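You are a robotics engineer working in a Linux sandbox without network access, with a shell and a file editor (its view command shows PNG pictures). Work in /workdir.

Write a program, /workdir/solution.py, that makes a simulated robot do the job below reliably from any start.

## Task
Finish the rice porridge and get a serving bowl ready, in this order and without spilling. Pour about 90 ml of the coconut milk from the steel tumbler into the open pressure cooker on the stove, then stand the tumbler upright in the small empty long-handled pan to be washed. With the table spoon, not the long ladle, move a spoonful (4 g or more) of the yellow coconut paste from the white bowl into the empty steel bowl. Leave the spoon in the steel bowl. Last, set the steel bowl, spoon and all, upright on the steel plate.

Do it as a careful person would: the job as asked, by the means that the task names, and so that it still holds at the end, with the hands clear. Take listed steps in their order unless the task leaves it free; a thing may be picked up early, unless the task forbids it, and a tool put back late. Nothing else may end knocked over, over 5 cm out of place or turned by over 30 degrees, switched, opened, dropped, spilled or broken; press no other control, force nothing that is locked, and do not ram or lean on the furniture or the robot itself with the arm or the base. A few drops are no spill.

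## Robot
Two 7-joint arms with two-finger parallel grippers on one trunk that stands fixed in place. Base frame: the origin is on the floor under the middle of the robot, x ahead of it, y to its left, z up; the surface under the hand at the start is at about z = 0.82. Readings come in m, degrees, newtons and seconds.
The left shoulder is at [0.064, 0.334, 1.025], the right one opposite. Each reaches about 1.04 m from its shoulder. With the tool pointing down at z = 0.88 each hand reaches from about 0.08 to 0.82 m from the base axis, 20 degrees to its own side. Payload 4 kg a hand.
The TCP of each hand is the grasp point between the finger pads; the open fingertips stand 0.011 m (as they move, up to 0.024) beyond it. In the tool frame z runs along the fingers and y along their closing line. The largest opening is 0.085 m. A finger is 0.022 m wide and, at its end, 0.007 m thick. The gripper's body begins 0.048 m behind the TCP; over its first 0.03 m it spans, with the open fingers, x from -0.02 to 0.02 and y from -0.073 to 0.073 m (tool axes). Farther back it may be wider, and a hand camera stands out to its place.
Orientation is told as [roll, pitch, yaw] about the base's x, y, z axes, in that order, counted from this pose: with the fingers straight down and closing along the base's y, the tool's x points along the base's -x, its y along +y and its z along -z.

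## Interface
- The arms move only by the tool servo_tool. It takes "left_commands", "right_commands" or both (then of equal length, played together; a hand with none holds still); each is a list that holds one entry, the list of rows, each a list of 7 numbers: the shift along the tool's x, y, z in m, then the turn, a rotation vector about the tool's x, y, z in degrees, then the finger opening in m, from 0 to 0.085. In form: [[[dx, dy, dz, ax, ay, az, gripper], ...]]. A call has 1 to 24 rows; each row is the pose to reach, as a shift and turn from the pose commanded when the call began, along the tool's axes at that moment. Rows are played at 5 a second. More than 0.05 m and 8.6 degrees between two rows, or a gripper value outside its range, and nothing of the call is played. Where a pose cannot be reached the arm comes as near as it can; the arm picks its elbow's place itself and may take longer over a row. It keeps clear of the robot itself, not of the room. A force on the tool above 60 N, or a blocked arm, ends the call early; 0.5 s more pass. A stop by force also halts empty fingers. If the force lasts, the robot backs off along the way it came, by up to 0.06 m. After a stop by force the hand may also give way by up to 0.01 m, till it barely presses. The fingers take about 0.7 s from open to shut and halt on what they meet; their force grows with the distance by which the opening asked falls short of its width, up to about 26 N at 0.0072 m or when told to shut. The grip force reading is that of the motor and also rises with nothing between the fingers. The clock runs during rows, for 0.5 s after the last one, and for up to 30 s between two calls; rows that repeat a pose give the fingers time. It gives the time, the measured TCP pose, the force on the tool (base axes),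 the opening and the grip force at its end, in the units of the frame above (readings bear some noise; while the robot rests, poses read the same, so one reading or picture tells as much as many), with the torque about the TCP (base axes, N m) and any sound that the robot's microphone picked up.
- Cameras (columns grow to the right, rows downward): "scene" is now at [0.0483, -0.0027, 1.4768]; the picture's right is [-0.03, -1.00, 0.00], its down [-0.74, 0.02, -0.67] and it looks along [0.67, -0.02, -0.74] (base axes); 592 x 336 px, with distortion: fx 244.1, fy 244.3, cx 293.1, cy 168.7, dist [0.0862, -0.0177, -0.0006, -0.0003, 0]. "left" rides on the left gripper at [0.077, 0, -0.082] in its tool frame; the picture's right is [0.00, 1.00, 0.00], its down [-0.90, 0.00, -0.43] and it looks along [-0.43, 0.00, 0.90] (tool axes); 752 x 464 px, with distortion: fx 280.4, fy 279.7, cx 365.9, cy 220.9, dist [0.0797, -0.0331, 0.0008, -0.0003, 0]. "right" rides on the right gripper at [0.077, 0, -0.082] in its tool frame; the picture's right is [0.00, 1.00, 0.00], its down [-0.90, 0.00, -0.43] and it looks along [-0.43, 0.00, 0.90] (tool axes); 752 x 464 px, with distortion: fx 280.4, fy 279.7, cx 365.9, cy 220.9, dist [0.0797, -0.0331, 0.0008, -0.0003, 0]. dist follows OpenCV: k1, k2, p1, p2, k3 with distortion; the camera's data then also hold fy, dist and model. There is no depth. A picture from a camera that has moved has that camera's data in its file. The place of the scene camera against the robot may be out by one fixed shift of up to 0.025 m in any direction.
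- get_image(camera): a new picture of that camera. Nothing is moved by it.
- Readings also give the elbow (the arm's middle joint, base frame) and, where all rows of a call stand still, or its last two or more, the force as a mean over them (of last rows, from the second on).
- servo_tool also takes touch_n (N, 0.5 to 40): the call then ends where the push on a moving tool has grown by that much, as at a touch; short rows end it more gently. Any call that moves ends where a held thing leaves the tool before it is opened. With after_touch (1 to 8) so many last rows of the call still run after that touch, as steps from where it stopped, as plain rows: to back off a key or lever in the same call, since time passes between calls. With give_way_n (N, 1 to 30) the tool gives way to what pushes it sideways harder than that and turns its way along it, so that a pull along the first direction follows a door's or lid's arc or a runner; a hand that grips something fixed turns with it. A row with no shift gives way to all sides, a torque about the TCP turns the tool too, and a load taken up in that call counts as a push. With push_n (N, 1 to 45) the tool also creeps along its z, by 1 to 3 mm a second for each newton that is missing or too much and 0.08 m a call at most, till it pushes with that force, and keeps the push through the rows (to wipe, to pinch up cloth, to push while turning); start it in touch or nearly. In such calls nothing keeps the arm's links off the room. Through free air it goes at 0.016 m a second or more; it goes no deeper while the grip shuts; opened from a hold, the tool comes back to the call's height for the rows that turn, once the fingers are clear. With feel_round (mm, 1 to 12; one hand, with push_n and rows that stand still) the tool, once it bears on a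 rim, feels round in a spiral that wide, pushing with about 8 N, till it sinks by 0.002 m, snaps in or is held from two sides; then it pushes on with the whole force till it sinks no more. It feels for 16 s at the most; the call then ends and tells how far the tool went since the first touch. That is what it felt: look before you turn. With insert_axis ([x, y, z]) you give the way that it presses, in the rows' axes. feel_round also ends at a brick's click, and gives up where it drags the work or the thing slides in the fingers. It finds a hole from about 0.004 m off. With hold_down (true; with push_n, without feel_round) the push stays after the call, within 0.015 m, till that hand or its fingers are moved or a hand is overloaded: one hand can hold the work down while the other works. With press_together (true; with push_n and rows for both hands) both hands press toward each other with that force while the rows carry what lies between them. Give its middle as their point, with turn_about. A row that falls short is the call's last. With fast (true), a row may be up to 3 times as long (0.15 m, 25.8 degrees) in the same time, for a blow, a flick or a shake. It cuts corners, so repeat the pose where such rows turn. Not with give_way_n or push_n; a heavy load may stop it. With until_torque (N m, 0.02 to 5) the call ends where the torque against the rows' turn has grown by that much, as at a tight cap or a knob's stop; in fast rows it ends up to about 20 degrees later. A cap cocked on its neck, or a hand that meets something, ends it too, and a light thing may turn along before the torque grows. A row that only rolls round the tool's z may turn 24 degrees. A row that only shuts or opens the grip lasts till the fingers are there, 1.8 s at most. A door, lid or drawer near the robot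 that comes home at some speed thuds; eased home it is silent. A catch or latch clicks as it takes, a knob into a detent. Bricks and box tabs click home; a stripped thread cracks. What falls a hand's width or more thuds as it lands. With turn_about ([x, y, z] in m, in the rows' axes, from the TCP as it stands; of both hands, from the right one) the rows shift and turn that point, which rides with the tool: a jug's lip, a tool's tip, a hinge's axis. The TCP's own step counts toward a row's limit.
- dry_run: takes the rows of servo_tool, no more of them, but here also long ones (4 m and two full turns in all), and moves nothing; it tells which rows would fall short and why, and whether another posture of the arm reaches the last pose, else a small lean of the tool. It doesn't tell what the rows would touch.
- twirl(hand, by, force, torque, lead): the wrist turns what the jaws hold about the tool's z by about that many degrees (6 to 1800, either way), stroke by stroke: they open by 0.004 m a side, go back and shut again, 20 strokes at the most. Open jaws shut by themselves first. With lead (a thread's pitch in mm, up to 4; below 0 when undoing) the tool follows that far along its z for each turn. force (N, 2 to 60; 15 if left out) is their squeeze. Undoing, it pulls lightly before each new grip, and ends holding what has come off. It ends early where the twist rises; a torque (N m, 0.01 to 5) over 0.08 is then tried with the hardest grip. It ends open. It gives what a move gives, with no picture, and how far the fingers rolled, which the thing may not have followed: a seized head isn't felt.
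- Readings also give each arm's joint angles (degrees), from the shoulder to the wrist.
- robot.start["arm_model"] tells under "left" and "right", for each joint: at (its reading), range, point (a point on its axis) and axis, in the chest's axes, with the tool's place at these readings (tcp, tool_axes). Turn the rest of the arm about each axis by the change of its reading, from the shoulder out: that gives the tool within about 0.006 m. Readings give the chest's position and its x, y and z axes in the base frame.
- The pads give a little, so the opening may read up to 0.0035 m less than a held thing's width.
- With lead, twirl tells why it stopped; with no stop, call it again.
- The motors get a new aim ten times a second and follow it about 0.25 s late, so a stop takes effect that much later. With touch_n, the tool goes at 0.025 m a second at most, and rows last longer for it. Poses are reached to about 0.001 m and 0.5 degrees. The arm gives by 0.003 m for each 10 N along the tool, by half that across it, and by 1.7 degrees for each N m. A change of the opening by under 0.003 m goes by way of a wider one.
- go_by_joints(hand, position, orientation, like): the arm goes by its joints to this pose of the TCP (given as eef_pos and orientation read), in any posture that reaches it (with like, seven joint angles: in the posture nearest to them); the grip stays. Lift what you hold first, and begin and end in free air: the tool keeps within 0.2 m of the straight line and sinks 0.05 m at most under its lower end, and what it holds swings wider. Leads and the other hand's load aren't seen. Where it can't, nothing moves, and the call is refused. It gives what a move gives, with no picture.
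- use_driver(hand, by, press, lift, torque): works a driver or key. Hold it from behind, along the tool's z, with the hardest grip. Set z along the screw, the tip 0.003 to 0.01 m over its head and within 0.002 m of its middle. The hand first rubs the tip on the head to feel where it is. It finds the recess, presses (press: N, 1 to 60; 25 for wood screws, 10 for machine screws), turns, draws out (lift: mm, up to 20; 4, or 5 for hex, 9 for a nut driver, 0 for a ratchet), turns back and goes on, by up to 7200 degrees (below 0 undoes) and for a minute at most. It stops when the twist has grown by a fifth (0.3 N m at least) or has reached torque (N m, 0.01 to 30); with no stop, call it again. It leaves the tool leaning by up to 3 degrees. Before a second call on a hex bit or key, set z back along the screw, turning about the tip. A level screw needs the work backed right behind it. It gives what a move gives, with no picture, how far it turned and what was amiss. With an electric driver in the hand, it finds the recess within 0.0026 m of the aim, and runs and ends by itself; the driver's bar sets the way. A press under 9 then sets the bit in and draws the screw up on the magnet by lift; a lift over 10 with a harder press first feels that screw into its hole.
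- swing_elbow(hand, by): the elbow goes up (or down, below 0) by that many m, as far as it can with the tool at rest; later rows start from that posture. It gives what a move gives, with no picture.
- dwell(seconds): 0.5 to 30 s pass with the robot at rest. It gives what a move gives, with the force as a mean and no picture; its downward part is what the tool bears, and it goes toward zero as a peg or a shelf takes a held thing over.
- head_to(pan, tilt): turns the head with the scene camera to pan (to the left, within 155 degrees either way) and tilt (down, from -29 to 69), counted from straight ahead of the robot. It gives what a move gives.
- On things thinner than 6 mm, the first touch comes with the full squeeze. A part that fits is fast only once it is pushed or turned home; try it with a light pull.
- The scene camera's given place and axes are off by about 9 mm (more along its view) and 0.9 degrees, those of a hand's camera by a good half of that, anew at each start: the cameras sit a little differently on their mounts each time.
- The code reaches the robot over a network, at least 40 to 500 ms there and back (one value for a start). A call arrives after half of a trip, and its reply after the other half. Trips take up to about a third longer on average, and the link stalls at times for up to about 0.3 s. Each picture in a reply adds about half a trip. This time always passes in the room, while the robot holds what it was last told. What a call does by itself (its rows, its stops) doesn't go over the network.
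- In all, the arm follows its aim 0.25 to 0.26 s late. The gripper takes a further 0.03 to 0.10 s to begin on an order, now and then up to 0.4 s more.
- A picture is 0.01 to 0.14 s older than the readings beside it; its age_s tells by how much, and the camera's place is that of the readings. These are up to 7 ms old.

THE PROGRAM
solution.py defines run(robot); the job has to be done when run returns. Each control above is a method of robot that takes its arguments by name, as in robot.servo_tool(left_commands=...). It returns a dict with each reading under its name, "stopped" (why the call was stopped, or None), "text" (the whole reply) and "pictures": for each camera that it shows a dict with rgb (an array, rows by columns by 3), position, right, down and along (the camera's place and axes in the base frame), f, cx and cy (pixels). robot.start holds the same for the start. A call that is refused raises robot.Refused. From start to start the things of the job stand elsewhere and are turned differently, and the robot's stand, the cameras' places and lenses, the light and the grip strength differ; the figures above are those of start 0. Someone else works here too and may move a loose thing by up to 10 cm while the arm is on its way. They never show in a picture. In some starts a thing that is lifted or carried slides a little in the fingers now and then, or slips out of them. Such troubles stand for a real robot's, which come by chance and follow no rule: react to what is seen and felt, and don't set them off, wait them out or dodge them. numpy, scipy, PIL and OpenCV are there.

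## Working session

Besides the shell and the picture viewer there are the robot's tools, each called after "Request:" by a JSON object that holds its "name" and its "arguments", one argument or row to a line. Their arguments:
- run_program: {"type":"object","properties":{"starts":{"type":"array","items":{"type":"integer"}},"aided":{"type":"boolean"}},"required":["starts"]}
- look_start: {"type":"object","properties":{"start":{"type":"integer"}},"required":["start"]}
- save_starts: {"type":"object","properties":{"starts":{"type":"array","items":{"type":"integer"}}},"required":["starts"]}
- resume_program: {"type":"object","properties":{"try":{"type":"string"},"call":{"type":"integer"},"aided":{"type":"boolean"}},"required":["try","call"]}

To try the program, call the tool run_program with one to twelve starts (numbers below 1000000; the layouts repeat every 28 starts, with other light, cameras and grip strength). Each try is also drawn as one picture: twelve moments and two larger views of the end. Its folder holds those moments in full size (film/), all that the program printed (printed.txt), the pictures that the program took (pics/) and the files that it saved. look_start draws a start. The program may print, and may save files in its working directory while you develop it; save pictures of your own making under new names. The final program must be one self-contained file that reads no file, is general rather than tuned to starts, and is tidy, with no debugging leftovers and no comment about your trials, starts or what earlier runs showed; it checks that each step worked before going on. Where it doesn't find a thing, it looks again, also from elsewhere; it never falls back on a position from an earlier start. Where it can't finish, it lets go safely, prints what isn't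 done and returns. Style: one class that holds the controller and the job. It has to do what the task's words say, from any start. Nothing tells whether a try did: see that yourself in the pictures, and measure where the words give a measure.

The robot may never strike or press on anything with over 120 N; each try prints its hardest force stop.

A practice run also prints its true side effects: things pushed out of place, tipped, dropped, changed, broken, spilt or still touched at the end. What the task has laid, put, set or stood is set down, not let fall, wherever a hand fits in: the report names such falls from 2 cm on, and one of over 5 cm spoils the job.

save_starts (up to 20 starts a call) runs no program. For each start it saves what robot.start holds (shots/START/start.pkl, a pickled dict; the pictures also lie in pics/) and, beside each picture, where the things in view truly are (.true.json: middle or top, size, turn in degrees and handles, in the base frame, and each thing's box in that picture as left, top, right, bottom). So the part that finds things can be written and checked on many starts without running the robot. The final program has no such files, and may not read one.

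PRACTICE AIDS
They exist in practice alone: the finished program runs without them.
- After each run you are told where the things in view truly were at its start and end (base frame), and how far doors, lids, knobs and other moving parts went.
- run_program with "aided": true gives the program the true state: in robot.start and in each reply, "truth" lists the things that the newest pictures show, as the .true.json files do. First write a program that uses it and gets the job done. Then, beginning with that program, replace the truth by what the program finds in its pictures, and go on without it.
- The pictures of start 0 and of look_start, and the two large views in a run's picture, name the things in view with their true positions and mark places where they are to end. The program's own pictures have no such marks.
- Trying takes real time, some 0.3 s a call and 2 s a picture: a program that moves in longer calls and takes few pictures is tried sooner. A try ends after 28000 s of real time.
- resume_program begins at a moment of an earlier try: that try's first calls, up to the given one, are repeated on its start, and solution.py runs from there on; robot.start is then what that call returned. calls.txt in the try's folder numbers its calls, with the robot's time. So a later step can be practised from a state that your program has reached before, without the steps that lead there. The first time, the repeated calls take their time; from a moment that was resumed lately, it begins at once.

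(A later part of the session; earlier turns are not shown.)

```bash
cd /workdir; sed -n 760,1075p dev/sol.py; cat dev/final.sh dev/build.sh dev/kk.sh
```

```text
            agreeing = np.sum(abs(gaps(fix)) < 0.0007)
        if agreeing < 200:
            raise RuntimeError("the views of the counter do not agree")

    def paste_in_bowl(self, view):
        """The grams of paste in the steel bowl, by the footprint of its dome."""
        cell, half = 0.0005, 90
        corner = place(self.places["steel bowl"], np.array([-half * cell, -half * cell, 0.01]))
        yellow = from_above(view, view.yellow * view.free, corner, cell, (2 * half, 2 * half)) > 0.18
        yellow = cv2.morphologyEx(yellow.astype(np.uint8), cv2.MORPH_OPEN, cv2.getStructuringElement(cv2.MORPH_ELLIPSE, (15, 15)))
        heaps = cv2.findContours(yellow, cv2.RETR_EXTERNAL, cv2.CHAIN_APPROX_SIMPLE)[0]
        radius = cell * np.sqrt(max((cv2.contourArea(heap) for heap in heaps), default=0) / np.pi)
        return 1.4e6 * radius**3

    # ---- picking up and setting down

    def leans(self, name):
        """Whether a thing is propped up by another one."""
        return self.places[name][2, 2] < 0.99

    def free_place(self):
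        """Of the places where things stood at first, the one that is now farthest from them all."""
        return max(self.first_places, key=lambda pose: min(capsule_distance(pose[:3, 3], *body) for body in self.obstacles(None)))

    def grasps(self, name):
        """Plans to pick a thing up: two poses to look from, the grasp, and the lift."""
        if name == "spoon":
            grasp, lift = ([-0.046, 0, 0.021], 0.08) if self.leans(name) else ([-0.041, 0, 0.026], 0.04)
            return [[aim(grasp + height * Z, 0, pitch) for height in (0.15, 0.05, 0, lift)] for pitch in (36, 28, 20, 12, 4)]
        if name == "tumbler":  # it may stand under the tip of the cooker's handle, so it is lifted aslant
            grasps, back = [aim([-0.003, 0, 0.063], 0, 53)], 0.025
        else:
            grasps, back = [shift([0, 0.0635 * side, 0.051]) @ turn(X, -17 * side) @ aim([-0.0002 * pitch, 0, 0], 0, pitch)
                            for side in (1, -1) for pitch in (10, 30)], 0
        lift = shift(np.outer([0, 0, 0, 0.04], self.places[name][2, :3]))
        plans = [lift @ turn(Z, heading) @ [grasp @ shift(-0.15 * Z), grasp @ shift(-0.07 * Z), grasp, shift(-back * X) @ grasp]
                 for grasp in grasps for heading in HEADINGS]
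        hand_points = np.vstack([HAND_BODY, 0 * Z])
        return [plan for plan in plans if place(self.places[name] @ plan, hand_points)[..., 2].min() > self.counter + 0.045]

    def pick_up(self, name):
        hand = HAND[name]
        if name in self.held:
            return
        self.fingers(hand, OPENING[name])
        if name in self.fallen or self.leans(name):
            self.look_for(hand, name)
        leaning = self.leans(name)
        _, near, grasp, lifted = self.approach(hand, name, self.grasps(name), looks=0 if leaning else 2)
        if leaning:
            self.move(hand, near)
        if name == "spoon" and not leaning:
            self.straddle_spoon(hand, grasp)
        elif self.move(hand, grasp, pace=0.15, touch_n=3):
            raise RuntimeError(f"the fingers met something on their way to the {name}")
        self.fingers(hand, 0.0)
        if not self.fits(hand, name):
            self.fallen.add(name)
            raise RuntimeError(f"the fingers have missed the {name}")
        self.fallen.discard(name)
        tool = self.tool(hand)
        grip = inv(tool) @ self.places[name]
        riders = {"spoon": inv(tool) @ self.places["spoon"]} if name == "steel bowl" and self.spoon_laid else {}
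        self.first_grip = grip @ turn(Z, bearing(grip[1, :3]) + 90)
        self.held, self.places[name] = {name: self.first_grip, **riders}, tool @ self.first_grip
        self.move(hand, lifted, pace=0.25)
        self.measure_grip(hand, self.photo(hand))

    def straddle_spoon(self, hand, grasp):
        """Brings the fingertips down to the counter on both sides of the handle."""
        if "spoon" in self.fallen:  # it may have come to rest askew, so the shut fingers first press it level
            self.fingers(hand, 0.0)
            self.move(hand, shift(0.02 * Z) @ grasp, pace=0.4)
            self.touch_down(hand, shift(0.006 * Z) @ grasp, 3, "the spoon")
            self.move(hand, shift(0.02 * Z) @ grasp)
            self.fingers(hand, OPENING["spoon"])
        self.move(hand, shift(0.012 * Z) @ grasp, pace=0.4)
        self.touch_down(hand, grasp, 2, "the counter")
        self.move(hand, shift(0.001 * Z) @ self.tool(hand))

    def touch_down(self, hand, goal, newtons, what):
        """Lowers the tool until it bears, which has to be at about the height of the goal."""
        touched = self.move(hand, shift(-0.012 * Z) @ goal, pace=0.08, touch_n=newtons)
        if not touched or self.tool(hand)[2, 3] > goal[2, 3] + 0.012:
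            raise RuntimeError(f"{what} was not felt where it should be")

    def release(self, hand):
        """Opens the fingers just enough and draws them back along their own line."""
        name, tool = self.load(hand), self.tool(hand)
        self.places.update({thing: tool @ grip for thing, grip in self.held.items()})
        self.held = {}
        self.fingers(hand, min(OPENING[name], self.readings[hand + "_gripper_width"] + 0.014))
        self.move(hand, tool @ shift(-0.09 * Z), pace=0.3)

    def put_back(self, hand):
        """Sets the gripped thing down at its place on the counter. The tumbler may also go where it was lifted to."""
        name = self.load(hand)
        back = -self.held[name][2, :3]
        lowering = shift(np.array([0.04 * Z, 0 * Z, 0.09 * back]))
        asides = [0 * Z, 0.03 * back * [1, 1, 0]] if name == "tumbler" else [0 * Z]
        headings = [0] if name == "spoon" else HEADINGS
        plan = self.set_out(hand, name, [turn(Z, heading) @ shift(aside) @ lowering for aside in asides for heading in headings])
        stand = self.places[name] @ plan[1]
        self.move(hand, shift(-0.03 * Z) @ self.carrying(hand, stand), pace=0.1, touch_n=2)
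        self.release(hand)
        self.places[name] = stand

    def stand_on(self, name, base, floor, leeway):
        """Stands a thing on the middle of another one, whose floor is so high. Returns views that show it there."""
        hand = HAND[name]
        if name in self.held or norm((self.places[name] - self.places[base])[:2, 3]) > leeway:
            self.pick_up(name)
            over = RIMS[base][1] + 0.03
            asides = [[-0.07, 0.13, 0], [-0.07, -0.13, 0]] if name == "tumbler" else [[-0.05, 0, 0.04]]
            retreat = floor * Z - 0.17 * self.held[name][2, :3]
            plans = [turn(Z, heading) @ shift(np.array([np.add(aside, [0, 0, over + 0.02]), over * Z, floor * Z, retreat]))
                     for aside in asides for heading in HEADINGS]
            _, above, down, _ = self.approach(hand, base, plans)
            self.move(hand, above)
            if self.move(hand, shift(0.02 * Z) @ down, pace=0.15, touch_n=3):
                raise RuntimeError(f"the {name} met something over the {base}")
            self.touch_down(hand, down, 2.5, f"the {base}")
            self.release(hand)
            self.places[name] = upright(self.places[name], self.counter + floor)
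            views = [self.look(hand)]
            self.move(hand, self.tool(hand) @ shift(-0.08 * Z))
            views.append(self.look(hand))
        else:
            views = self.look_for(hand, base)
        for thing in (name, base):
            if not self.found(thing, views, 0.015):
                views = self.look_for(hand, thing)
        if norm((self.places[name] - self.places[base])[:2, 3]) > leeway:
            raise RuntimeError(f"the {name} does not stand on the {base}")
        return views

    def park(self, hand):
        if norm((self.tool(hand) - resting(hand))[:3, 3]) > 0.02:
            self.travel(hand, [[aim([0.5, 0.42 * SIDE[hand], 1.12], heading, 20)] for heading in HEADINGS[::3]])
            self.unwind(hand)

    # ---- the steps

    def survey(self):
        self.places = {}
        for hand in SIDE:
            self.unwind(hand)
        views = {hand: self.scan(hand) for hand in SIDE}
        self.calibrate(views)
        missing = [name for name in OUTLINES if not self.spot(name, views["left"] + views["right"])]
        if missing:
            raise RuntimeError("not found: " + ", ".join(missing))
        self.first_places = list(self.places.values())

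    def pours(self, onset, tilt):
        """Plans that tip the tumbler sideways, where the pads bear its weight.

        The lip comes forward and down as the tumbler tips, and is over the cooker before the milk reaches it.
        """
        toward = place(turn(Z, 78), X)
        lip = RIMS["tumbler"][0] * toward + RIMS["tumbler"][1] * Z
        near = inv(self.places["cooker"])[:3, :3] @ [-0.93, -0.36, 0]
        angles = np.r_[np.linspace(0, onset - 4, 4), np.linspace(onset + 4, tilt, 4)]
        lips = [(0.05 + 0.0018 * max(0, onset + 4 - angle)) * near + (0.315 + 0.001 * max(0, 55 - angle)) * Z for angle in angles]
        tipped = turn(np.outer(angles, np.cross(Z, toward))) @ shift(-lip)
        return [shift(np.array(lips)) @ turn(Z, heading) @ tipped for heading in HEADINGS]

    def pour_milk(self):
        hand = HAND["tumbler"]
        self.pick_up("tumbler")
        for further in (0, 2, 4, 6):
            self.measure_grip(hand, self.photo(hand))
            if self.milk is None:
                raise RuntimeError("the milk's level is not to be seen")
            keep = self.milk_to_keep or self.milk - MILK_ML
            if self.milk < keep + 15:
                print(f"Poured {MILK_ML + keep - self.milk:.0f} ml of coconut milk.")
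                return
            path = self.approach(hand, "cooker", self.pours(tilt_holding(self.milk), tilt_holding(keep) + LIP_LAG + further))
            self.move(hand, *path[1:4])
            self.milk_to_keep = keep
            self.move(hand, *path[4:], pace=0.18)
            self.call("dwell", seconds=5)  # the milk runs down to the lip's level
            self.move(hand, *path[-2:3:-1])
            self.move(hand, *path[3::-1])
        raise RuntimeError("too little milk has run out")

    def stand_tumbler(self):
        self.stand_on("tumbler", "pan", 0.005, 0.035)
        self.park(HAND["tumbler"])

    def move_paste(self):
        hand = HAND["spoon"]
        self.pick_up("spoon")
        scoop = [spoon_at(*tip) for tip in (
            (0.055, 0.11, 0), (-0.02, 0.09, 30), (-0.02, 0.036, 48), (-0.015, 0.011, 46), (0.005, 0.01, 37),
            (0.028, 0.012, 29), (0.04, 0.021, 23), (0.047, 0.033, 16), (0.04, 0.075, 0), (0.04, 0.09, 0))]
        empty = [spoon_at(*tip) for tip in (
            (0.055, 0.1, 0), (0.03, 0.085, 0), (0.015, 0.055, 20), (0, 0.03, 40), (-0.008, 0.03, 60), (-0.015, 0.03, 78))]
        for deeper, enough in ((0, 1.5), (0.002, 1.3), (0.004, 1.15)):
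            path = self.approach(hand, "white bowl", [shift(-deeper * Z) @ turn(Z, heading) @ scoop for heading in HEADINGS])
            self.move(hand, *path[1:3], pace=0.7)
            self.move(hand, *path[3:], pace=0.3)
            self.call("dwell", seconds=4)  # what hangs from the spoon drips back into its own bowl
            plans = [turn(Z, heading) @ [*empty, shift([-0.015, side * 0.035, 0]) @ empty[0]] for side in (1, -1) for heading in HEADINGS]
            path = self.approach(hand, "steel bowl", plans)
            self.move(hand, *path[1:-1])
            self.call("dwell", seconds=3)  # the paste slides off
            self.move(hand, *path[-3:0:-1], path[-1], pace=0.8)
            grams = self.paste_in_bowl(self.look(hand))
            if grams > enough * PASTE_G:
                print(f"Moved about {grams:.0f} g of coconut paste.")
                return
        raise RuntimeError("too little paste has come into the steel bowl")

    def lay_spoon(self, bowl):
        """Leans the spoon against a bowl's rim, with its tip on the floor."""
        hand = HAND["spoon"]
        lay = [spoon_at(0.055, 0.1, 0), spoon_at(0.032, 0.06, 24), spoon_at(0.032, 0.022, 25), spoon_at(0.032, 0.008, 25)]
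        path = self.approach(hand, bowl, [turn(Z, heading) @ lay for heading in HEADINGS])
        self.move(hand, *path[1:3])
        self.move(hand, path[3], pace=0.06, touch_n=1.5)
        self.release(hand)

    def spoon_in_bowl(self, views=()):
        """Whether the spoon leans in the steel bowl, as these views show or else new ones."""
        self.spoon_laid = len(views) > 0 and self.spot_leaning_spoon("steel bowl", views)
        if not self.spoon_laid:
            self.spoon_laid = self.spot_leaning_spoon("steel bowl", self.look_for(HAND["spoon"], "steel bowl"), least=0.18)
        return self.spoon_laid

    def leave_spoon(self):
        hand = HAND["spoon"]
        if "spoon" not in (*self.held, *self.fallen):
            if self.spoon_in_bowl():
                return
            self.fallen.add("spoon")
        self.pick_up("spoon")
        self.lay_spoon("steel bowl")
        near = self.look(hand)
        self.move(hand, shift(0.06 * Z) @ self.tool(hand))
        if not self.spoon_in_bowl([near, self.look(hand)]):
            raise RuntimeError("the spoon has not stayed in the steel bowl")

    def right_bowl(self):
        """After trouble, sees to it that the steel bowl stands upright."""
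        name, hand = "steel bowl", HAND["steel bowl"]
        self.spoon_laid = False
        if name in self.fallen:
            self.found("spoon", self.look_for(hand, name), 0.2)
            if self.leans(name):
                self.pick_up(name)
        if name in self.held:
            self.places[name] = self.free_place()
            self.put_back(hand)

    def serve_bowl(self):
        if "steel bowl" in self.fallen or not self.spoon_laid:
            self.right_bowl()
            self.leave_spoon()
        if "steel bowl" in self.fallen:  # even if it has landed on the plate, it has yet to be set down
            self.pick_up("steel bowl")
        if not self.spoon_in_bowl(self.stand_on("steel bowl", "plate", 0.002, 0.03)):
            raise RuntimeError("the spoon has not stayed in the steel bowl")
        self.park(HAND["steel bowl"])

    def back_off(self):
        """After trouble, opens empty fingers and lifts whichever hand is low."""
        for hand in SIDE:
            if not self.load(hand) and self.opening[hand] == 0:
                self.fingers(hand, min(0.085, self.readings[hand + "_gripper_width"] + 0.025))
            if self.tool(hand)[2, 3] < self.counter + 0.13:
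                self.move(hand, shift(0.05 * Z) @ self.tool(hand), pace=0.4)

    def let_go(self):
        """Sets down what is held, the spoon in the paste's own bowl, and takes the hands clear."""
        if self.load(HAND["spoon"]) == "spoon":
            self.attempt(lambda: self.lay_spoon("white bowl"))
        for hand in SIDE:
            if self.load(hand):
                self.put_back(hand)
            if self.places:
                self.park(hand)

    def attempt(self, action):
        try:
            action()
        except (RuntimeError, self.robot.Refused) as trouble:
            print(f"Trouble: {trouble}.")
            return False
        return True

    def work(self):
        steps = [("find the things", self.survey),
                 ("pour the coconut milk into the cooker", self.pour_milk),
                 ("stand the tumbler in the pan", self.stand_tumbler),
                 ("move a spoonful of paste into the steel bowl", self.move_paste),
                 ("leave the spoon in the steel bowl", self.leave_spoon),
                 ("set the steel bowl on the plate", self.serve_bowl)]
        for number, (_, step) in enumerate(steps):
            for start_afresh in (False, True) * 3:
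                if self.attempt(step):
                    break
                self.attempt(self.back_off)
                if start_afresh:
                    self.attempt(self.let_go)
            else:
                print("Not done: " + "; ".join(name for name, _ in steps[number:]) + ".")
                return
        print("The job is done.")


def run(robot):
    Cook(robot).work()
#!/bin/sh
cd /workdir && grep -v 'self\.seen = ' dev/sol.py > solution.py
#!/bin/sh
cd /workdir && cat dev/sol.py dev/log.py > solution.py
#!/bin/sh
cd /workdir; m=$(( ($1+$2)/2 ))
OMP_NUM_THREADS=1 python3 dev/ksim.py $1 $m > out/k0.txt & OMP_NUM_THREADS=1 python3 dev/ksim.py $m $2 > out/k1.txt; wait
cat out/k0.txt out/k1.txt > out/k.txt
python3 - <<'P'
import re,numpy as np
L=[l.split('#')[0] for l in open('/workdir/out/k.txt')]
V=np.array([[float(x) for x in re.match(r'(\d+) elbow (\S+) q2 (\S+) room (\S+) no (\d+) near (\S+)',l).groups()] for l in L])
print(len(L),'fail',sum('FAIL' in l for l in L),'trouble',sum('Trouble' in l for l in L),'elbow<1.1',(V[:,1]<1.1).sum(),'q2<-20',(V[:,2]<-20).sum(),'room<6',(V[:,3]<6).sum(),'no>0',(V[:,4]>0).sum(),'near>1.5',(V[:,5]>1.5).sum())
for l,v in zip(L,V):
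    if 'Trouble' in l or v[1]<1.1 or v[4]>2 or v[5]>1.5: print(l[:110])
P
```

```bash
cd /workdir; cp dev/sol.py dev/sol_v9.py && sh dev/final.sh && cp solution.py dev/final_v9.py; python3 -c "import ast;ast.parse(open('solution.py').read())"; grep -n "seen" solution.py | head -20; python3 -m pyflakes solution.py 2>/dev/null
```

```text
292:    """Summed over the views: the edges on a level plane, by their doubled angle, and how often it is seen."""
311:    a, b, seen = (cv2.filter2D(edges[..., k], -1, kernel[..., k], borderType=cv2.BORDER_CONSTANT) for k in range(3))
312:    return np.maximum(a + b, 0) / np.maximum(seen + 0.1, 0.5 + 0.15 * edges[..., 2].max())
317:    edge = seen = 0
330:        seen += free.mean(axis=1)
331:    return edge / (seen + 0.1)
360:    yellow = seen = 0
364:            yellow, seen = yellow + np.sum(inside & (view.yellow > 0.3)), seen + inside.sum()
365:    return yellow / (seen + 1)
390:        self.places = {}  # poses of the things, as last seen or left
545:        Returns the tool poses of the whole plan, fitted to what was last seen.
561:        raise RuntimeError(f"the {name} is not where it was seen")
579:        If it sits badly, or is not seen near where it last sat, it is put back for a new grasp.
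739:        raise RuntimeError(f"the {name} is not to be seen")
930:                raise RuntimeError("the milk's level is not to be seen")
```

Request:
{"name": "run_program", "arguments": {
  "starts": [1042,1043,1044,1045,1046,1047,1048,1049,1050,1051,1052,1053]
}}

```text
start 1042: the program ran to its end; ended at 342 s after 150 calls; force stops 0; side effects: none; picture: runs/043_start1042/film.png
truly, at the start (base frame, m): tumbler of coconut milk middle [0.669, -0.017, 0.866], turned 88.0 degrees; pressure cooker middle [0.893, 0.008, 1.003], turned -90.0 degrees; milk pan middle [0.661, -0.359, 0.869], turned -85.0 degrees; spoon middle [0.376, 0.294, 0.829], turned 92.0 degrees; white bowl of coconut paste middle [0.451, 0.072, 0.85], turned -176.0 degrees; steel bowl middle [0.505, 0.459, 0.845], turned -122.0 degrees; steel plate top [0.415, -0.181, 0.821], turned 9.0 degrees; steel plate middle [0.415, -0.181, 0.83], turned 9.0 degrees; ladle middle [0.418, -0.677, 0.825], turned -89.0 degrees
truly, at the end (base frame, m): tumbler of coconut milk middle [0.66, -0.284, 0.871], turned -37.0 degrees; pressure cooker middle [0.893, 0.008, 1.003], turned -90.0 degrees; milk pan middle [0.661, -0.359, 0.869], turned -85.0 degrees; spoon middle [0.408, -0.127, 0.87], turned -92.0 degrees; white bowl of coconut paste middle [0.451, 0.072, 0.85], turned -176.0 degrees; steel bowl middle [0.409, -0.181, 0.849], turned 65.0 degrees; steel plate top [0.415, -0.181, 0.821], turned 9.0 degrees; ladle middle [0.418, -0.677, 0.825], turned -89.0 degrees; onion middle [0.53, -0.93, 0.859], turned -90.0 degrees; top left drawer unit drawer middle [0.564, 0.737, 0.708], slid to 0.0 (shut 0.0, open 0.475)
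truly, parts that move: top left drawer unit drawer slides from 0 (shut) to 475 (open) mm: 0 at the start, 0 to 0 on the way, 0 at the end; left burner knob turns from 0 (shut) to 180 (open) degrees: 0 at the start, 0 to 0 on the way, 0 at the end; right burner knob turns from 0 (shut) to 180 (open) degrees: 0 at the start, 0 to 0 on the way, 0 at the end; lighter button slides from 0 (shut) to 14 (open) mm: -0 at the start, -0 to -0 on the way, -0 at the end; left pot cupboard door turns from 0 (shut) to 108 (open) degrees: 0 at the start, 0 to 0 on the way, 0 at the end; right pot cupboard door turns from 0 (shut) to 108 (open) degrees: 0 at the start, 0 to 0 on the way, 0 at the end; second left drawer unit drawer slides from 0 (shut) to 475 (open) mm: 0 at the start, 0 to 0 on the way, 0 at the end; left store cupboard door turns from 0 (shut) to 108 (open) degrees: 0 at the start, 0 to 0 on the way, 0 at the end
Poured 92 ml of coconut milk.
Moved about 11 g of coconut paste.
The job is done.

start 1043: the program ran to its end; ended at 346 s after 160 calls; force stops 0; side effects: none; picture: runs/043_start1043/film.png
truly, at the start (base frame, m): tumbler of coconut milk middle [0.659, -0.253, 0.866], turned -115.0 degrees; pressure cooker middle [0.843, -0.042, 1.003], turned -90.0 degrees; milk pan middle [0.559, -0.494, 0.869], turned -54.0 degrees; spoon middle [0.319, 0.033, 0.829], turned 70.0 degrees; white bowl of coconut paste middle [0.539, 0.037, 0.85], turned -10.0 degrees; steel bowl middle [0.437, 0.252, 0.845], turned 52.0 degrees; steel plate top [0.4, -0.19, 0.821], turned -90.0 degrees
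truly, at the end (base frame, m): tumbler of coconut milk middle [0.518, -0.432, 0.871], turned -156.0 degrees; pressure cooker middle [0.843, -0.042, 1.003], turned -90.0 degrees; milk pan middle [0.559, -0.494, 0.869], turned -54.0 degrees; spoon middle [0.4, -0.138, 0.869], turned -98.0 degrees; white bowl of coconut paste middle [0.539, 0.037, 0.85], turned -10.0 degrees; steel bowl middle [0.396, -0.189, 0.849], turned -103.0 degrees; steel plate top [0.4, -0.19, 0.821], turned -90.0 degrees; ladle middle [0.368, -0.727, 0.825], turned -89.0 degrees; right burner knob middle [0.716, -0.391, 0.873], turned to 0.0 degrees (shut 0.0, open 180.0); top left drawer unit drawer middle [0.514, 0.687, 0.708], slid to 0.0 (shut 0.0, open 0.475); onion middle [0.48, -0.98, 0.859], turned -90.0 degrees
truly, parts that move: top left drawer unit drawer slides from 0 (shut) to 475 (open) mm: 0 at the start, 0 to 0 on the way, 0 at the end; right burner knob turns from 0 (shut) to 180 (open) degrees: 0 at the start, 0 to 0 on the way, 0 at the end; left burner knob turns from 0 (shut) to 180 (open) degrees: 0 at the start, 0 to 0 on the way, 0 at the end; lighter button slides from 0 (shut) to 14 (open) mm: -0 at the start, -0 to -0 on the way, -0 at the end; right pot cupboard door turns from 0 (shut) to 108 (open) degrees: 0 at the start, 0 to 0 on the way, 0 at the end; left pot cupboard door turns from 0 (shut) to 108 (open) degrees: 0 at the start, 0 to 0 on the way, 0 at the end
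Poured 95 ml of coconut milk.
Moved about 11 g of coconut paste.
The job is done.

start 1044: the program ran to its end; ended at 324 s after 147 calls; force stops 0; side effects: none; picture: runs/043_start1044/film.png
truly, at the start (base frame, m): tumbler of coconut milk middle [0.67, 0.119, 0.866], turned -32.0 degrees; pressure cooker middle [0.893, 0.058, 1.003], turned -90.0 degrees; milk pan middle [0.554, -0.327, 0.869], turned 163.0 degrees; spoon middle [0.499, 0.102, 0.829], turned 23.0 degrees; white bowl of coconut paste middle [0.577, 0.326, 0.85], turned -77.0 degrees; steel bowl middle [0.509, 0.508, 0.845], turned -26.0 degrees; steel plate top [0.45, -0.09, 0.821], turned -90.0 degrees; ladle middle [0.418, -0.627, 0.825], turned -89.0 degrees; steel plate middle [0.45, -0.09, 0.83], turned -90.0 degrees
truly, at the end (base frame, m): tumbler of coconut milk middle [0.627, -0.351, 0.871], turned -29.0 degrees; pressure cooker middle [0.893, 0.058, 1.003], turned -90.0 degrees; milk pan middle [0.554, -0.327, 0.869], turned 163.0 degrees; spoon middle [0.416, -0.05, 0.87], turned -52.0 degrees; white bowl of coconut paste middle [0.577, 0.326, 0.85], turned -77.0 degrees; steel bowl middle [0.45, -0.093, 0.849], turned -157.0 degrees; steel plate top [0.45, -0.09, 0.821], turned -90.0 degrees; ladle middle [0.418, -0.627, 0.825], turned -89.0 degrees; onion middle [0.53, -0.88, 0.859], turned -90.0 degrees; garlic bulb middle [0.56, -0.95, 0.846], turned -50.0 degrees; ginger root middle [0.46, -0.94, 0.834], turned -10.0 degrees; top left drawer unit drawer middle [0.564, 0.787, 0.708], slid to 0.0 (shut 0.0, open 0.475)
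truly, parts that move: top left drawer unit drawer slides from 0 (shut) to 475 (open) mm: 0 at the start, 0 to 0 on the way, 0 at the end; left burner knob turns from 0 (shut) to 180 (open) degrees: 0 at the start, 0 to 0 on the way, 0 at the end; right burner knob turns from 0 (shut) to 180 (open) degrees: 0 at the start, 0 to 0 on the way, 0 at the end; lighter button slides from 0 (shut) to 14 (open) mm: -0 at the start, -0 to -0 on the way, -0 at the end; gas cock turns from 0 (shut) to 90 (open) degrees: 90 at the start, 90 to 90 on the way, 90 at the end; right pot cupboard door turns from 0 (shut) to 108 (open) degrees: 0 at the start, 0 to 0 on the way, 0 at the end; second left drawer unit drawer slides from 0 (shut) to 475 (open) mm: 0 at the start, 0 to 0 on the way, 0 at the end; left store cupboard door turns from 0 (shut) to 108 (open) degrees: 0 at the start, 0 to 0 on the way, 0 at the end
Poured 92 ml of coconut milk.
Moved about 10 g of coconut paste.
The job is done.

start 1045: the program ran to its end; ended at 486 s after 270 calls; force stops 0; side effects: none; picture: runs/043_start1045/film.png
truly, at the start (base frame, m): tumbler of coconut milk middle [0.512, -0.047, 0.866], turned -5.0 degrees; pressure cooker middle [0.843, 0.058, 1.003], turned -90.0 degrees; milk pan middle [0.587, -0.305, 0.869], turned -90.0 degrees; spoon middle [0.386, 0.061, 0.829], turned 106.0 degrees; white bowl of coconut paste middle [0.472, 0.26, 0.85], turned 117.0 degrees; steel bowl middle [0.464, 0.491, 0.845], turned -127.0 degrees; steel plate top [0.382, -0.284, 0.821], turned -97.0 degrees; steel plate middle [0.382, -0.284, 0.83], turned -97.0 degrees; ladle middle [0.368, -0.627, 0.825], turned -89.0 degrees; right burner knob middle [0.716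, -0.291, 0.873], turned to 0.0 degrees (shut 0.0, open 180.0)
truly, at the end (base frame, m): tumbler of coconut milk middle [0.587, -0.229, 0.871], turned -126.0 degrees; pressure cooker middle [0.843, 0.058, 1.003], turned -90.0 degrees; milk pan middle [0.587, -0.305, 0.869], turned -90.0 degrees; spoon middle [0.433, -0.313, 0.871], turned 176.0 degrees; white bowl of coconut paste middle [0.468, 0.261, 0.85], turned 108.0 degrees; steel bowl middle [0.38, -0.287, 0.849], turned -8.0 degrees; steel plate top [0.382, -0.284, 0.821], turned -97.0 degrees; ladle middle [0.368, -0.627, 0.825], turned -89.0 degrees; onion middle [0.48, -0.88, 0.859], turned -90.0 degrees; garlic bulb middle [0.51, -0.95, 0.846], turned -50.0 degrees; ginger root middle [0.41, -0.94, 0.834], turned -10.0 degrees; top left drawer unit drawer middle [0.514, 0.787, 0.708], slid to 0.0 (shut 0.0, open 0.475)
truly, parts that move: right burner knob turns from 0 (shut) to 180 (open) degrees: 0 at the start, 0 to 0 on the way, 0 at the end; top left drawer unit drawer slides from 0 (shut) to 475 (open) mm: 0 at the start, 0 to 0 on the way, 0 at the end; left burner knob turns from 0 (shut) to 180 (open) degrees: 0 at the start, 0 to 0 on the way, 0 at the end; lighter button slides from 0 (shut) to 14 (open) mm: -0 at the start, -0 to -0 on the way, -0 at the end; right pot cupboard door turns from 0 (shut) to 108 (open) degrees: 0 at the start, 0 to 0 on the way, 0 at the end; second left drawer unit drawer slides from 0 (shut) to 475 (open) mm: 0 at the start, 0 to 0 on the way, 0 at the end
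Trouble: the tumbler has slipped out of the fingers.
Poured 88 ml of coconut milk.
Moved about 8 g of coconut paste.
Trouble: the steel bowl has slipped out of the fingers.
The job is done.

start 1046: the program ran to its end; ended at 350 s after 176 calls; force stops 0; side effects: none; picture: runs/043_start1046/film.png
truly, at the start (base frame, m): tumbler of coconut milk middle [0.695, 0.021, 0.866], turned -100.0 degrees; pressure cooker middle [0.893, -0.042, 1.003], turned -90.0 degrees; milk pan middle [0.499, -0.421, 0.869], turned -166.0 degrees; spoon middle [0.35, 0.249, 0.829], turned 80.0 degrees; white bowl of coconut paste middle [0.393, 0.003, 0.85], turned -175.0 degrees; steel bowl middle [0.571, 0.25, 0.845], turned 119.0 degrees; steel plate top [0.45, -0.19, 0.821], turned -90.0 degrees; steel plate middle [0.45, -0.19, 0.83], turned -90.0 degrees
truly, at the end (base frame, m): tumbler of coconut milk middle [0.573, -0.407, 0.871], turned 170.0 degrees; pressure cooker middle [0.893, -0.042, 1.003], turned -90.0 degrees; milk pan middle [0.499, -0.421, 0.869], turned -166.0 degrees; spoon middle [0.397, -0.176, 0.87], turned -10.0 degrees; white bowl of coconut paste middle [0.393, 0.003, 0.85], turned -175.0 degrees; steel bowl middle [0.452, -0.186, 0.849], turned 57.0 degrees; steel plate top [0.45, -0.19, 0.821], turned -90.0 degrees; ladle middle [0.418, -0.727, 0.825], turned -89.0 degrees; top left drawer unit drawer middle [0.564, 0.687, 0.708], slid to 0.0 (shut 0.0, open 0.475); onion middle [0.53, -0.98, 0.859], turned -90.0 degrees; right burner knob middle [0.766, -0.391, 0.873], turned to 0.0 degrees (shut 0.0, open 180.0)
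truly, parts that move: top left drawer unit drawer slides from 0 (shut) to 475 (open) mm: 0 at the start, 0 to 0 on the way, 0 at the end; right burner knob turns from 0 (shut) to 180 (open) degrees: 0 at the start, 0 to 0 on the way, 0 at the end; lighter button slides from 0 (shut) to 14 (open) mm: -0 at the start, -0 to -0 on the way, -0 at the end; left burner knob turns from 0 (shut) to 180 (open) degrees: 0 at the start, 0 to 0 on the way, 0 at the end; left pot cupboard door turns from 0 (shut) to 108 (open) degrees: 0 at the start, 0 to 0 on the way, 0 at the end; right pot cupboard door turns from 0 (shut) to 108 (open) degrees: 0 at the start, 0 to 0 on the way, 0 at the end
Poured 92 ml of coconut milk.
Trouble: the fingers have missed the spoon.
Moved about 7 g of coconut paste.
The job is done.

start 1047: the program ran to its end; ended at 307 s after 156 calls; force stops 0; side effects: none; picture: runs/043_start1047/film.png
truly, at the start (base frame, m): tumbler of coconut milk middle [0.571, -0.172, 0.866], turned 51.0 degrees; pressure cooker middle [0.843, 0.008, 1.003], turned -90.0 degrees; milk pan middle [0.563, -0.426, 0.869], turned 84.0 degrees; spoon middle [0.352, 0.257, 0.829], turned -110.0 degrees; white bowl of coconut paste middle [0.526, 0.128, 0.85], turned -18.0 degrees; steel bowl middle [0.513, 0.326, 0.845], turned 24.0 degrees; steel plate top [0.368, -0.099, 0.821], turned 7.0 degrees; right burner knob middle [0.716, -0.341, 0.873], turned to 0.0 degrees (shut 0.0, open 180.0); lighter button middle [0.767, -0.182, 0.916], slid to -0.0 (shut 0.0, open 0.014); steel plate middle [0.368, -0.099, 0.83], turned 7.0 degrees; gas lighter middle [0.855, -0.189, 0.915], turned -94.0 degrees; ladle middle [0.368, -0.677,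 0.825], turned -89.0 degrees
truly, at the end (base frame, m): tumbler of coconut milk middle [0.551, -0.5, 0.871], turned 108.0 degrees; pressure cooker middle [0.843, 0.008, 1.003], turned -90.0 degrees; milk pan middle [0.563, -0.426, 0.869], turned 84.0 degrees; spoon middle [0.353, -0.048, 0.87], turned -66.0 degrees; white bowl of coconut paste middle [0.526, 0.128, 0.85], turned -18.0 degrees; steel bowl middle [0.375, -0.097, 0.849], turned 37.0 degrees; steel plate top [0.368, -0.099, 0.821], turned 7.0 degrees; ladle middle [0.368, -0.677, 0.825], turned -89.0 degrees; onion middle [0.48, -0.93, 0.859], turned -90.0 degrees; right burner knob middle [0.716, -0.341, 0.873], turned to 0.0 degrees (shut 0.0, open 180.0); garlic bulb middle [0.51, -1.0, 0.846], turned -50.0 degrees
truly, parts that move: right burner knob turns from 0 (shut) to 180 (open) degrees: 0 at the start, 0 to 0 on the way, 0 at the end; lighter button slides from 0 (shut) to 14 (open) mm: -0 at the start, -0 to -0 on the way, -0 at the end; top left drawer unit drawer slides from 0 (shut) to 475 (open) mm: 0 at the start, 0 to 0 on the way, 0 at the end; left burner knob turns from 0 (shut) to 180 (open) degrees: 0 at the start, 0 to 0 on the way, 0 at the end; gas cock turns from 0 (shut) to 90 (open) degrees: 90 at the start, 90 to 90 on the way, 90 at the end; left pot cupboard door turns from 0 (shut) to 108 (open) degrees: 0 at the start, 0 to 0 on the way, 0 at the end; right pot cupboard door turns from 0 (shut) to 108 (open) degrees: 0 at the start, 0 to 0 on the way, 0 at the end
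Poured 95 ml of coconut milk.
Moved about 14 g of coconut paste.
The job is done.

start 1048: the program ran to its end; ended at 339 s after 158 calls; force stops 0; side effects: none; picture: runs/043_start1048/film.png
truly, at the start (base frame, m): tumbler of coconut milk middle [0.564, 0.015, 0.866], turned -176.0 degrees; pressure cooker middle [0.893, 0.058, 1.003], turned -90.0 degrees; milk pan middle [0.57, -0.497, 0.869], turned -98.0 degrees; spoon middle [0.397, 0.313, 0.829], turned -150.0 degrees; white bowl of coconut paste middle [0.441, 0.049, 0.85], turned -3.0 degrees; steel bowl middle [0.524, 0.515, 0.845], turned -40.0 degrees; steel plate top [0.425, -0.158, 0.821], turned 102.0 degrees; steel plate middle [0.425, -0.158, 0.83], turned 102.0 degrees; ladle middle [0.418, -0.627, 0.825], turned -89.0 degrees
truly, at the end (base frame, m): tumbler of coconut milk middle [0.584, -0.423, 0.871], turned 5.0 degrees; pressure cooker middle [0.893, 0.058, 1.003], turned -90.0 degrees; milk pan middle [0.57, -0.497, 0.869], turned -98.0 degrees; spoon middle [0.466, -0.125, 0.869], turned -142.0 degrees; white bowl of coconut paste middle [0.441, 0.049, 0.85], turned -3.0 degrees; steel bowl middle [0.426, -0.158, 0.849], turned -134.0 degrees; steel plate top [0.425, -0.158, 0.821], turned 102.0 degrees; ladle middle [0.418, -0.627, 0.825], turned -89.0 degrees; onion middle [0.53, -0.88, 0.859], turned -90.0 degrees; garlic bulb middle [0.56, -0.95, 0.846], turned -50.0 degrees; ginger root middle [0.46, -0.94, 0.834], turned -10.0 degrees; top left drawer unit drawer middle [0.564, 0.787, 0.708], slid to 0.0 (shut 0.0, open 0.475)
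truly, parts that move: top left drawer unit drawer slides from 0 (shut) to 475 (open) mm: 0 at the start, 0 to 0 on the way, 0 at the end; left burner knob turns from 0 (shut) to 180 (open) degrees: 0 at the start, 0 to 0 on the way, 0 at the end; right burner knob turns from 0 (shut) to 180 (open) degrees: 0 at the start, 0 to 0 on the way, 0 at the end; lighter button slides from 0 (shut) to 14 (open) mm: -0 at the start, -0 to -0 on the way, -0 at the end; left pot cupboard door turns from 0 (shut) to 108 (open) degrees: 0 at the start, 0 to 0 on the way, 0 at the end; second left drawer unit drawer slides from 0 (shut) to 475 (open) mm: 0 at the start, 0 to 0 on the way, 0 at the end; right pot cupboard door turns from 0 (shut) to 108 (open) degrees: 0 at the start, 0 to 0 on the way, 0 at the end; left store cupboard door turns from 0 (shut) to 108 (open) degrees: 0 at the start, 0 to 0 on the way, 0 at the end
Poured 91 ml of coconut milk.
Moved about 12 g of coconut paste.
The job is done.

start 1049: the program ran to its end; ended at 316 s after 156 calls; force stops 0; side effects: none; picture: runs/043_start1049/film.png
truly, at the start (base frame, m): tumbler of coconut milk middle [0.579, -0.185, 0.866], turned 95.0 degrees; pressure cooker middle [0.843, -0.042, 1.003], turned -90.0 degrees; milk pan middle [0.519, -0.425, 0.869], turned 168.0 degrees; spoon middle [0.322, 0.162, 0.829], turned -105.0 degrees; white bowl of coconut paste middle [0.54, 0.05, 0.85], turned -90.0 degrees; steel bowl middle [0.399, 0.436, 0.845], turned 156.0 degrees; steel plate top [0.377, -0.156, 0.821], turned -10.0 degrees; steel plate middle [0.377, -0.156, 0.83], turned -10.0 degrees; right burner knob middle [0.716, -0.391, 0.873], turned to 0.0 degrees (shut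 0.0, open 180.0)
truly, at the end (base frame, m): tumbler of coconut milk middle [0.593, -0.445, 0.871], turned 100.0 degrees; pressure cooker middle [0.843, -0.042, 1.003], turned -90.0 degrees; milk pan middle [0.519, -0.425, 0.869], turned 168.0 degrees; spoon middle [0.343, -0.12, 0.869], turned -39.0 degrees; white bowl of coconut paste middle [0.54, 0.05, 0.85], turned -89.0 degrees; steel bowl middle [0.385, -0.152, 0.849], turned 172.0 degrees; steel plate top [0.377, -0.156, 0.821], turned -10.0 degrees; ladle middle [0.368, -0.727, 0.825], turned -89.0 degrees; right burner knob middle [0.716, -0.391, 0.873], turned to 0.0 degrees (shut 0.0, open 180.0); top left drawer unit drawer middle [0.514, 0.687, 0.708], slid to 0.0 (shut 0.0, open 0.475); onion middle [0.48, -0.98, 0.859], turned -90.0 degrees
truly, parts that move: right burner knob turns from 0 (shut) to 180 (open) degrees: 0 at the start, 0 to 0 on the way, 0 at the end; top left drawer unit drawer slides from 0 (shut) to 475 (open) mm: 0 at the start, 0 to 0 on the way, 0 at the end; left burner knob turns from 0 (shut) to 180 (open) degrees: 0 at the start, 0 to 0 on the way, 0 at the end; lighter button slides from 0 (shut) to 14 (open) mm: -0 at the start, -0 to -0 on the way, -0 at the end; gas cock turns from 0 (shut) to 90 (open) degrees: 90 at the start, 90 to 90 on the way, 90 at the end; left pot cupboard door turns from 0 (shut) to 108 (open) degrees: 0 at the start, 0 to 0 on the way, 0 at the end; second left drawer unit drawer slides from 0 (shut) to 475 (open) mm: 0 at the start, 0 to 0 on the way, 0 at the end; right pot cupboard door turns from 0 (shut) to 108 (open) degrees: 0 at the start, 0 to 0 on the way, 0 at the end
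Poured 91 ml of coconut milk.
Moved about 12 g of coconut paste.
The job is done.

start 1050: the program ran to its end; ended at 285 s after 148 calls; force stops 0; side effects: none; picture: runs/043_start1050/film.png
truly, at the start (base frame, m): tumbler of coconut milk middle [0.645, -0.105, 0.866], turned -35.0 degrees; pressure cooker middle [0.893, 0.008, 1.003], turned -90.0 degrees; milk pan middle [0.661, -0.456, 0.869], turned -84.0 degrees; spoon middle [0.373, 0.051, 0.829], turned -99.0 degrees; white bowl of coconut paste middle [0.544, 0.281, 0.85], turned -97.0 degrees; steel bowl middle [0.567, 0.501, 0.845], turned 56.0 degrees; steel plate top [0.421, -0.228, 0.821], turned -77.0 degrees; steel plate middle [0.421, -0.228, 0.83], turned -77.0 degrees; right burner knob middle [0.766, -0.341, 0.873], turned to 0.0 degrees (shut 0.0, open 180.0); lighter button middle [0.817, -0.182, 0.916], slid to -0.0 (shut 0.0, open 0.014); ladle middle [0.418, -0.677, 0.825], turned -89.0 degrees
truly, at the end (base frame, m): tumbler of coconut milk middle [0.656, -0.38, 0.871], turned -168.0 degrees; pressure cooker middle [0.893, 0.008, 1.003], turned -90.0 degrees; milk pan middle [0.661, -0.456, 0.869], turned -84.0 degrees; spoon middle [0.465, -0.194, 0.87], turned -143.0 degrees; white bowl of coconut paste middle [0.544, 0.281, 0.85], turned -97.0 degrees; steel bowl middle [0.422, -0.228, 0.849], turned -25.0 degrees; steel plate top [0.421, -0.228, 0.821], turned -77.0 degrees; ladle middle [0.418, -0.677, 0.825], turned -89.0 degrees; onion middle [0.53, -0.93, 0.859], turned -90.0 degrees; top left drawer unit drawer middle [0.564, 0.737, 0.708], slid to 0.0 (shut 0.0, open 0.475); garlic bulb middle [0.56, -1.0, 0.846], turned -50.0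 degrees
truly, parts that move: right burner knob turns from 0 (shut) to 180 (open) degrees: 0 at the start, 0 to 0 on the way, 0 at the end; lighter button slides from 0 (shut) to 14 (open) mm: -0 at the start, -0 to -0 on the way, -0 at the end; top left drawer unit drawer slides from 0 (shut) to 475 (open) mm: 0 at the start, 0 to 0 on the way, 0 at the end; left burner knob turns from 0 (shut) to 180 (open) degrees: 0 at the start, 0 to 0 on the way, 0 at the end; right pot cupboard door turns from 0 (shut) to 108 (open) degrees: 0 at the start, 0 to 0 on the way, 0 at the end; left pot cupboard door turns from 0 (shut) to 108 (open) degrees: 0 at the start, 0 to 0 on the way, 0 at the end; second left drawer unit drawer slides from 0 (shut) to 475 (open) mm: 0 at the start, 0 to 0 on the way, 0 at the end; left store cupboard door turns from 0 (shut) to 108 (open) degrees: 0 at the start, 0 to 0 on the way, 0 at the end
Poured 94 ml of coconut milk.
Moved about 9 g of coconut paste.
The job is done.

start 1051: the program ran to its end; ended at 297 s after 156 calls; force stops 0; side effects: none; picture: runs/043_start1051/film.png
truly, at the start (base frame, m): tumbler of coconut milk middle [0.666, -0.126, 0.866], turned -88.0 degrees; pressure cooker middle [0.843, 0.008, 1.003], turned -90.0 degrees; milk pan middle [0.565, -0.45, 0.869], turned -108.0 degrees; spoon middle [0.353, 0.068, 0.829], turned -32.0 degrees; white bowl of coconut paste middle [0.547, 0.19, 0.85], turned -7.0 degrees; steel bowl middle [0.444, 0.382, 0.845], turned 41.0 degrees; steel plate top [0.4, -0.14, 0.821], turned -90.0 degrees; right burner knob middle [0.716, -0.341, 0.873], turned to 0.0 degrees (shut 0.0, open 180.0); lighter button middle [0.767, -0.182, 0.916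], slid to -0.0 (shut 0.0, open 0.014); steel plate middle [0.4, -0.14, 0.83], turned -90.0 degrees; gas lighter middle [0.855, -0.189, 0.915], turned -94.0 degrees; ladle middle [0.368, -0.677, 0.825], turned -89.0 degrees
truly, at the end (base frame, m): tumbler of coconut milk middle [0.589, -0.378, 0.871], turned -144.0 degrees; pressure cooker middle [0.843, 0.008, 1.003], turned -90.0 degrees; milk pan middle [0.565, -0.45, 0.869], turned -108.0 degrees; spoon middle [0.395, -0.086, 0.87], turned -87.0 degrees; white bowl of coconut paste middle [0.547, 0.19, 0.85], turned -7.0 degrees; steel bowl middle [0.396, -0.141, 0.849], turned 59.0 degrees; steel plate top [0.4, -0.14, 0.821], turned -90.0 degrees; ladle middle [0.368, -0.677, 0.825], turned -89.0 degrees; onion middle [0.48, -0.93, 0.859], turned -90.0 degrees; top left drawer unit drawer middle [0.514, 0.737, 0.708], slid to 0.0 (shut 0.0, open 0.475); right burner knob middle [0.716, -0.341, 0.873], turned to 0.0 degrees (shut 0.0, open 180.0); garlic bulb middle [0.51, -1.0, 0.846], turned -50.0 degrees
truly, parts that move: right burner knob turns from 0 (shut) to 180 (open) degrees: 0 at the start, 0 to 0 on the way, 0 at the end; lighter button slides from 0 (shut) to 14 (open) mm: -0 at the start, -0 to -0 on the way, -0 at the end; top left drawer unit drawer slides from 0 (shut) to 475 (open) mm: 0 at the start, 0 to 0 on the way, 0 at the end; left burner knob turns from 0 (shut) to 180 (open) degrees: 0 at the start, 0 to 0 on the way, 0 at the end; right pot cupboard door turns from 0 (shut) to 108 (open) degrees: 0 at the start, 0 to 0 on the way, 0 at the end; left pot cupboard door turns from 0 (shut) to 108 (open) degrees: 0 at the start, 0 to 0 on the way, 0 at the end; second left drawer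 unit drawer slides from 0 (shut) to 475 (open) mm: 0 at the start, 0 to 0 on the way, 0 at the end
Poured 95 ml of coconut milk.
Moved about 6 g of coconut paste.
The job is done.

start 1052: the program ran to its end; ended at 295 s after 148 calls; force stops 0; side effects: none; picture: runs/043_start1052/film.png
truly, at the start (base frame, m): tumbler of coconut milk middle [0.629, -0.083, 0.866], turned -116.0 degrees; pressure cooker middle [0.893, -0.042, 1.003], turned -90.0 degrees; milk pan middle [0.619, -0.522, 0.869], turned -125.0 degrees; spoon middle [0.387, 0.114, 0.829], turned 86.0 degrees; white bowl of coconut paste middle [0.59, 0.05, 0.85], turned -90.0 degrees; steel bowl middle [0.52, 0.442, 0.845], turned 166.0 degrees; steel plate top [0.403, -0.158, 0.821], turned 89.0 degrees; steel plate middle [0.403, -0.158, 0.83], turned 89.0 degrees
truly, at the end (base frame, m): tumbler of coconut milk middle [0.666, -0.461, 0.871], turned 78.0 degrees; pressure cooker middle [0.893, -0.042, 1.003], turned -90.0 degrees; milk pan middle [0.619, -0.522, 0.869], turned -125.0 degrees; spoon middle [0.357, -0.131, 0.87], turned -28.0 degrees; white bowl of coconut paste middle [0.59, 0.05, 0.85], turned -90.0 degrees; steel bowl middle [0.405, -0.157, 0.849], turned 66.0 degrees; steel plate top [0.403, -0.158, 0.821], turned 89.0 degrees; ladle middle [0.418, -0.727, 0.825], turned -89.0 degrees; top left drawer unit drawer middle [0.564, 0.687, 0.708], slid to 0.0 (shut 0.0, open 0.475); onion middle [0.53, -0.98, 0.859], turned -90.0 degrees; right burner knob middle [0.766, -0.391, 0.873], turned to 0.0 degrees (shut 0.0, open 180.0)
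truly, parts that move: top left drawer unit drawer slides from 0 (shut) to 475 (open) mm: 0 at the start, 0 to 0 on the way, 0 at the end; right burner knob turns from 0 (shut) to 180 (open) degrees: 0 at the start, 0 to 0 on the way, 0 at the end; lighter button slides from 0 (shut) to 14 (open) mm: -0 at the start, -0 to -0 on the way, -0 at the end; left burner knob turns from 0 (shut) to 180 (open) degrees: 0 at the start, 0 to 0 on the way, 0 at the end; left pot cupboard door turns from 0 (shut) to 108 (open) degrees: 0 at the start, 0 to 0 on the way, 0 at the end; right pot cupboard door turns from 0 (shut) to 108 (open) degrees: 0 at the start, 0 to 0 on the way, 0 at the end; second left drawer unit drawer slides from 0 (shut) to 475 (open) mm: 0 at the start, 0 to 0 on the way, 0 at the end
Poured 91 ml of coconut milk.
Moved about 11 g of coconut paste.
The job is done.

start 1053: the program ran to its end; ended at 314 s after 155 calls; force stops 0; side effects: none; picture: runs/043_start1053/film.png
truly, at the start (base frame, m): tumbler of coconut milk middle [0.696, -0.041, 0.866], turned 66.0 degrees; pressure cooker middle [0.893, 0.008, 1.003], turned -90.0 degrees; milk pan middle [0.665, -0.329, 0.869], turned -96.0 degrees; spoon middle [0.411, 0.373, 0.829], turned -105.0 degrees; white bowl of coconut paste middle [0.575, 0.114, 0.85], turned -175.0 degrees; steel bowl middle [0.586, 0.303, 0.845], turned -177.0 degrees; steel plate top [0.403, -0.096, 0.821], turned -87.0 degrees; steel plate middle [0.403, -0.096, 0.83], turned -87.0 degrees; ladle middle [0.418, -0.677, 0.825], turned -89.0 degrees
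truly, at the end (base frame, m): tumbler of coconut milk middle [0.677, -0.254, 0.871], turned 27.0 degrees; pressure cooker middle [0.893, 0.008, 1.003], turned -90.0 degrees; milk pan middle [0.665, -0.329, 0.869], turned -96.0 degrees; spoon middle [0.454, -0.066, 0.871], turned -151.0 degrees; white bowl of coconut paste middle [0.575, 0.114, 0.85], turned -175.0 degrees; steel bowl middle [0.403, -0.094, 0.849], turned 121.0 degrees; steel plate top [0.403, -0.096, 0.821], turned -87.0 degrees; ladle middle [0.418, -0.677, 0.825], turned -89.0 degrees; onion middle [0.53, -0.93, 0.859], turned -90.0 degrees; top left drawer unit drawer middle [0.564, 0.737, 0.708], slid to 0.0 (shut 0.0, open 0.475); garlic bulb middle [0.56, -1.0, 0.846], turned -50.0 degrees
truly, parts that move: top left drawer unit drawer slides from 0 (shut) to 475 (open) mm: 0 at the start, 0 to 0 on the way, 0 at the end; left burner knob turns from 0 (shut) to 180 (open) degrees: 0 at the start, 0 to 0 on the way, 0 at the end; right burner knob turns from 0 (shut) to 180 (open) degrees: 0 at the start, 0 to 0 on the way, 0 at the end; lighter button slides from 0 (shut) to 14 (open) mm: -0 at the start, -0 to -0 on the way, -0 at the end; left pot cupboard door turns from 0 (shut) to 108 (open) degrees: 0 at the start, 0 to 0 on the way, 0 at the end; second left drawer unit drawer slides from 0 (shut) to 475 (open) mm: 0 at the start, 0 to 0 on the way, 0 at the end; right pot cupboard door turns from 0 (shut) to 108 (open) degrees: 0 at the start, 0 to 0 on the way, 0 at the end
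Poured 87 ml of coconut milk.
Moved about 18 g of coconut paste.
The job is done.
```

```bash
cd /workdir; cmp solution.py dev/final_v9.py && echo same; cat dev/ends.py; ls runs/043_start1045 runs/043_start1045/film; python3 dev/ends.py 043 out/a.png 1042 1043 1044 1045; python3 dev/ends.py 043 out/b.png 1046 1047 1048 1049; python3 dev/ends.py 043 out/c.png 1050 1051 1052 1053
```

```text
same
"""python3 dev/ends.py 026 out starts...: per try the last picture of the right hand, the last of the left, and the scene at the end"""
import sys,glob,cv2,numpy as np
rows=[]
for s in sys.argv[3:]:
    d=f'/workdir/runs/{sys.argv[1]}_start{s}'
    R=sorted(glob.glob(d+'/pics/*_right.png')); L=sorted(glob.glob(d+'/pics/*_left.png')); F=sorted(glob.glob(d+'/film/*.png'))
    f=cv2.imread(F[-1]); h,w=f.shape[:2]; f=f[int(h*.2):int(h*.85),int(w*.15):int(w*.85)]
    ims=[cv2.imread(R[-2])[0:330,170:570],cv2.imread(L[-1])[0:330,140:620],f]
    ims=[cv2.resize(i,(int(i.shape[1]*270/i.shape[0]),270),interpolation=cv2.INTER_AREA if i.shape[0]>270 else cv2.INTER_CUBIC) for i in ims]
    r=np.hstack(ims); cv2.putText(r,str(s),(4,22),0,0.8,(0,255,255),2); rows.append(r)
cv2.imwrite(sys.argv[2],np.vstack(rows))
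runs/043_start1045:
calls.txt
film
film.png
pics
printed.txt
solution.py

runs/043_start1045/film:
00_0s.png
01_30s.png
02_54s.png
03_93s.png
04_116s.png
05_138s.png
06_178s.png
07_210s.png
08_265s.png
09_332s.png
10_406s.png
11_486s.png
```

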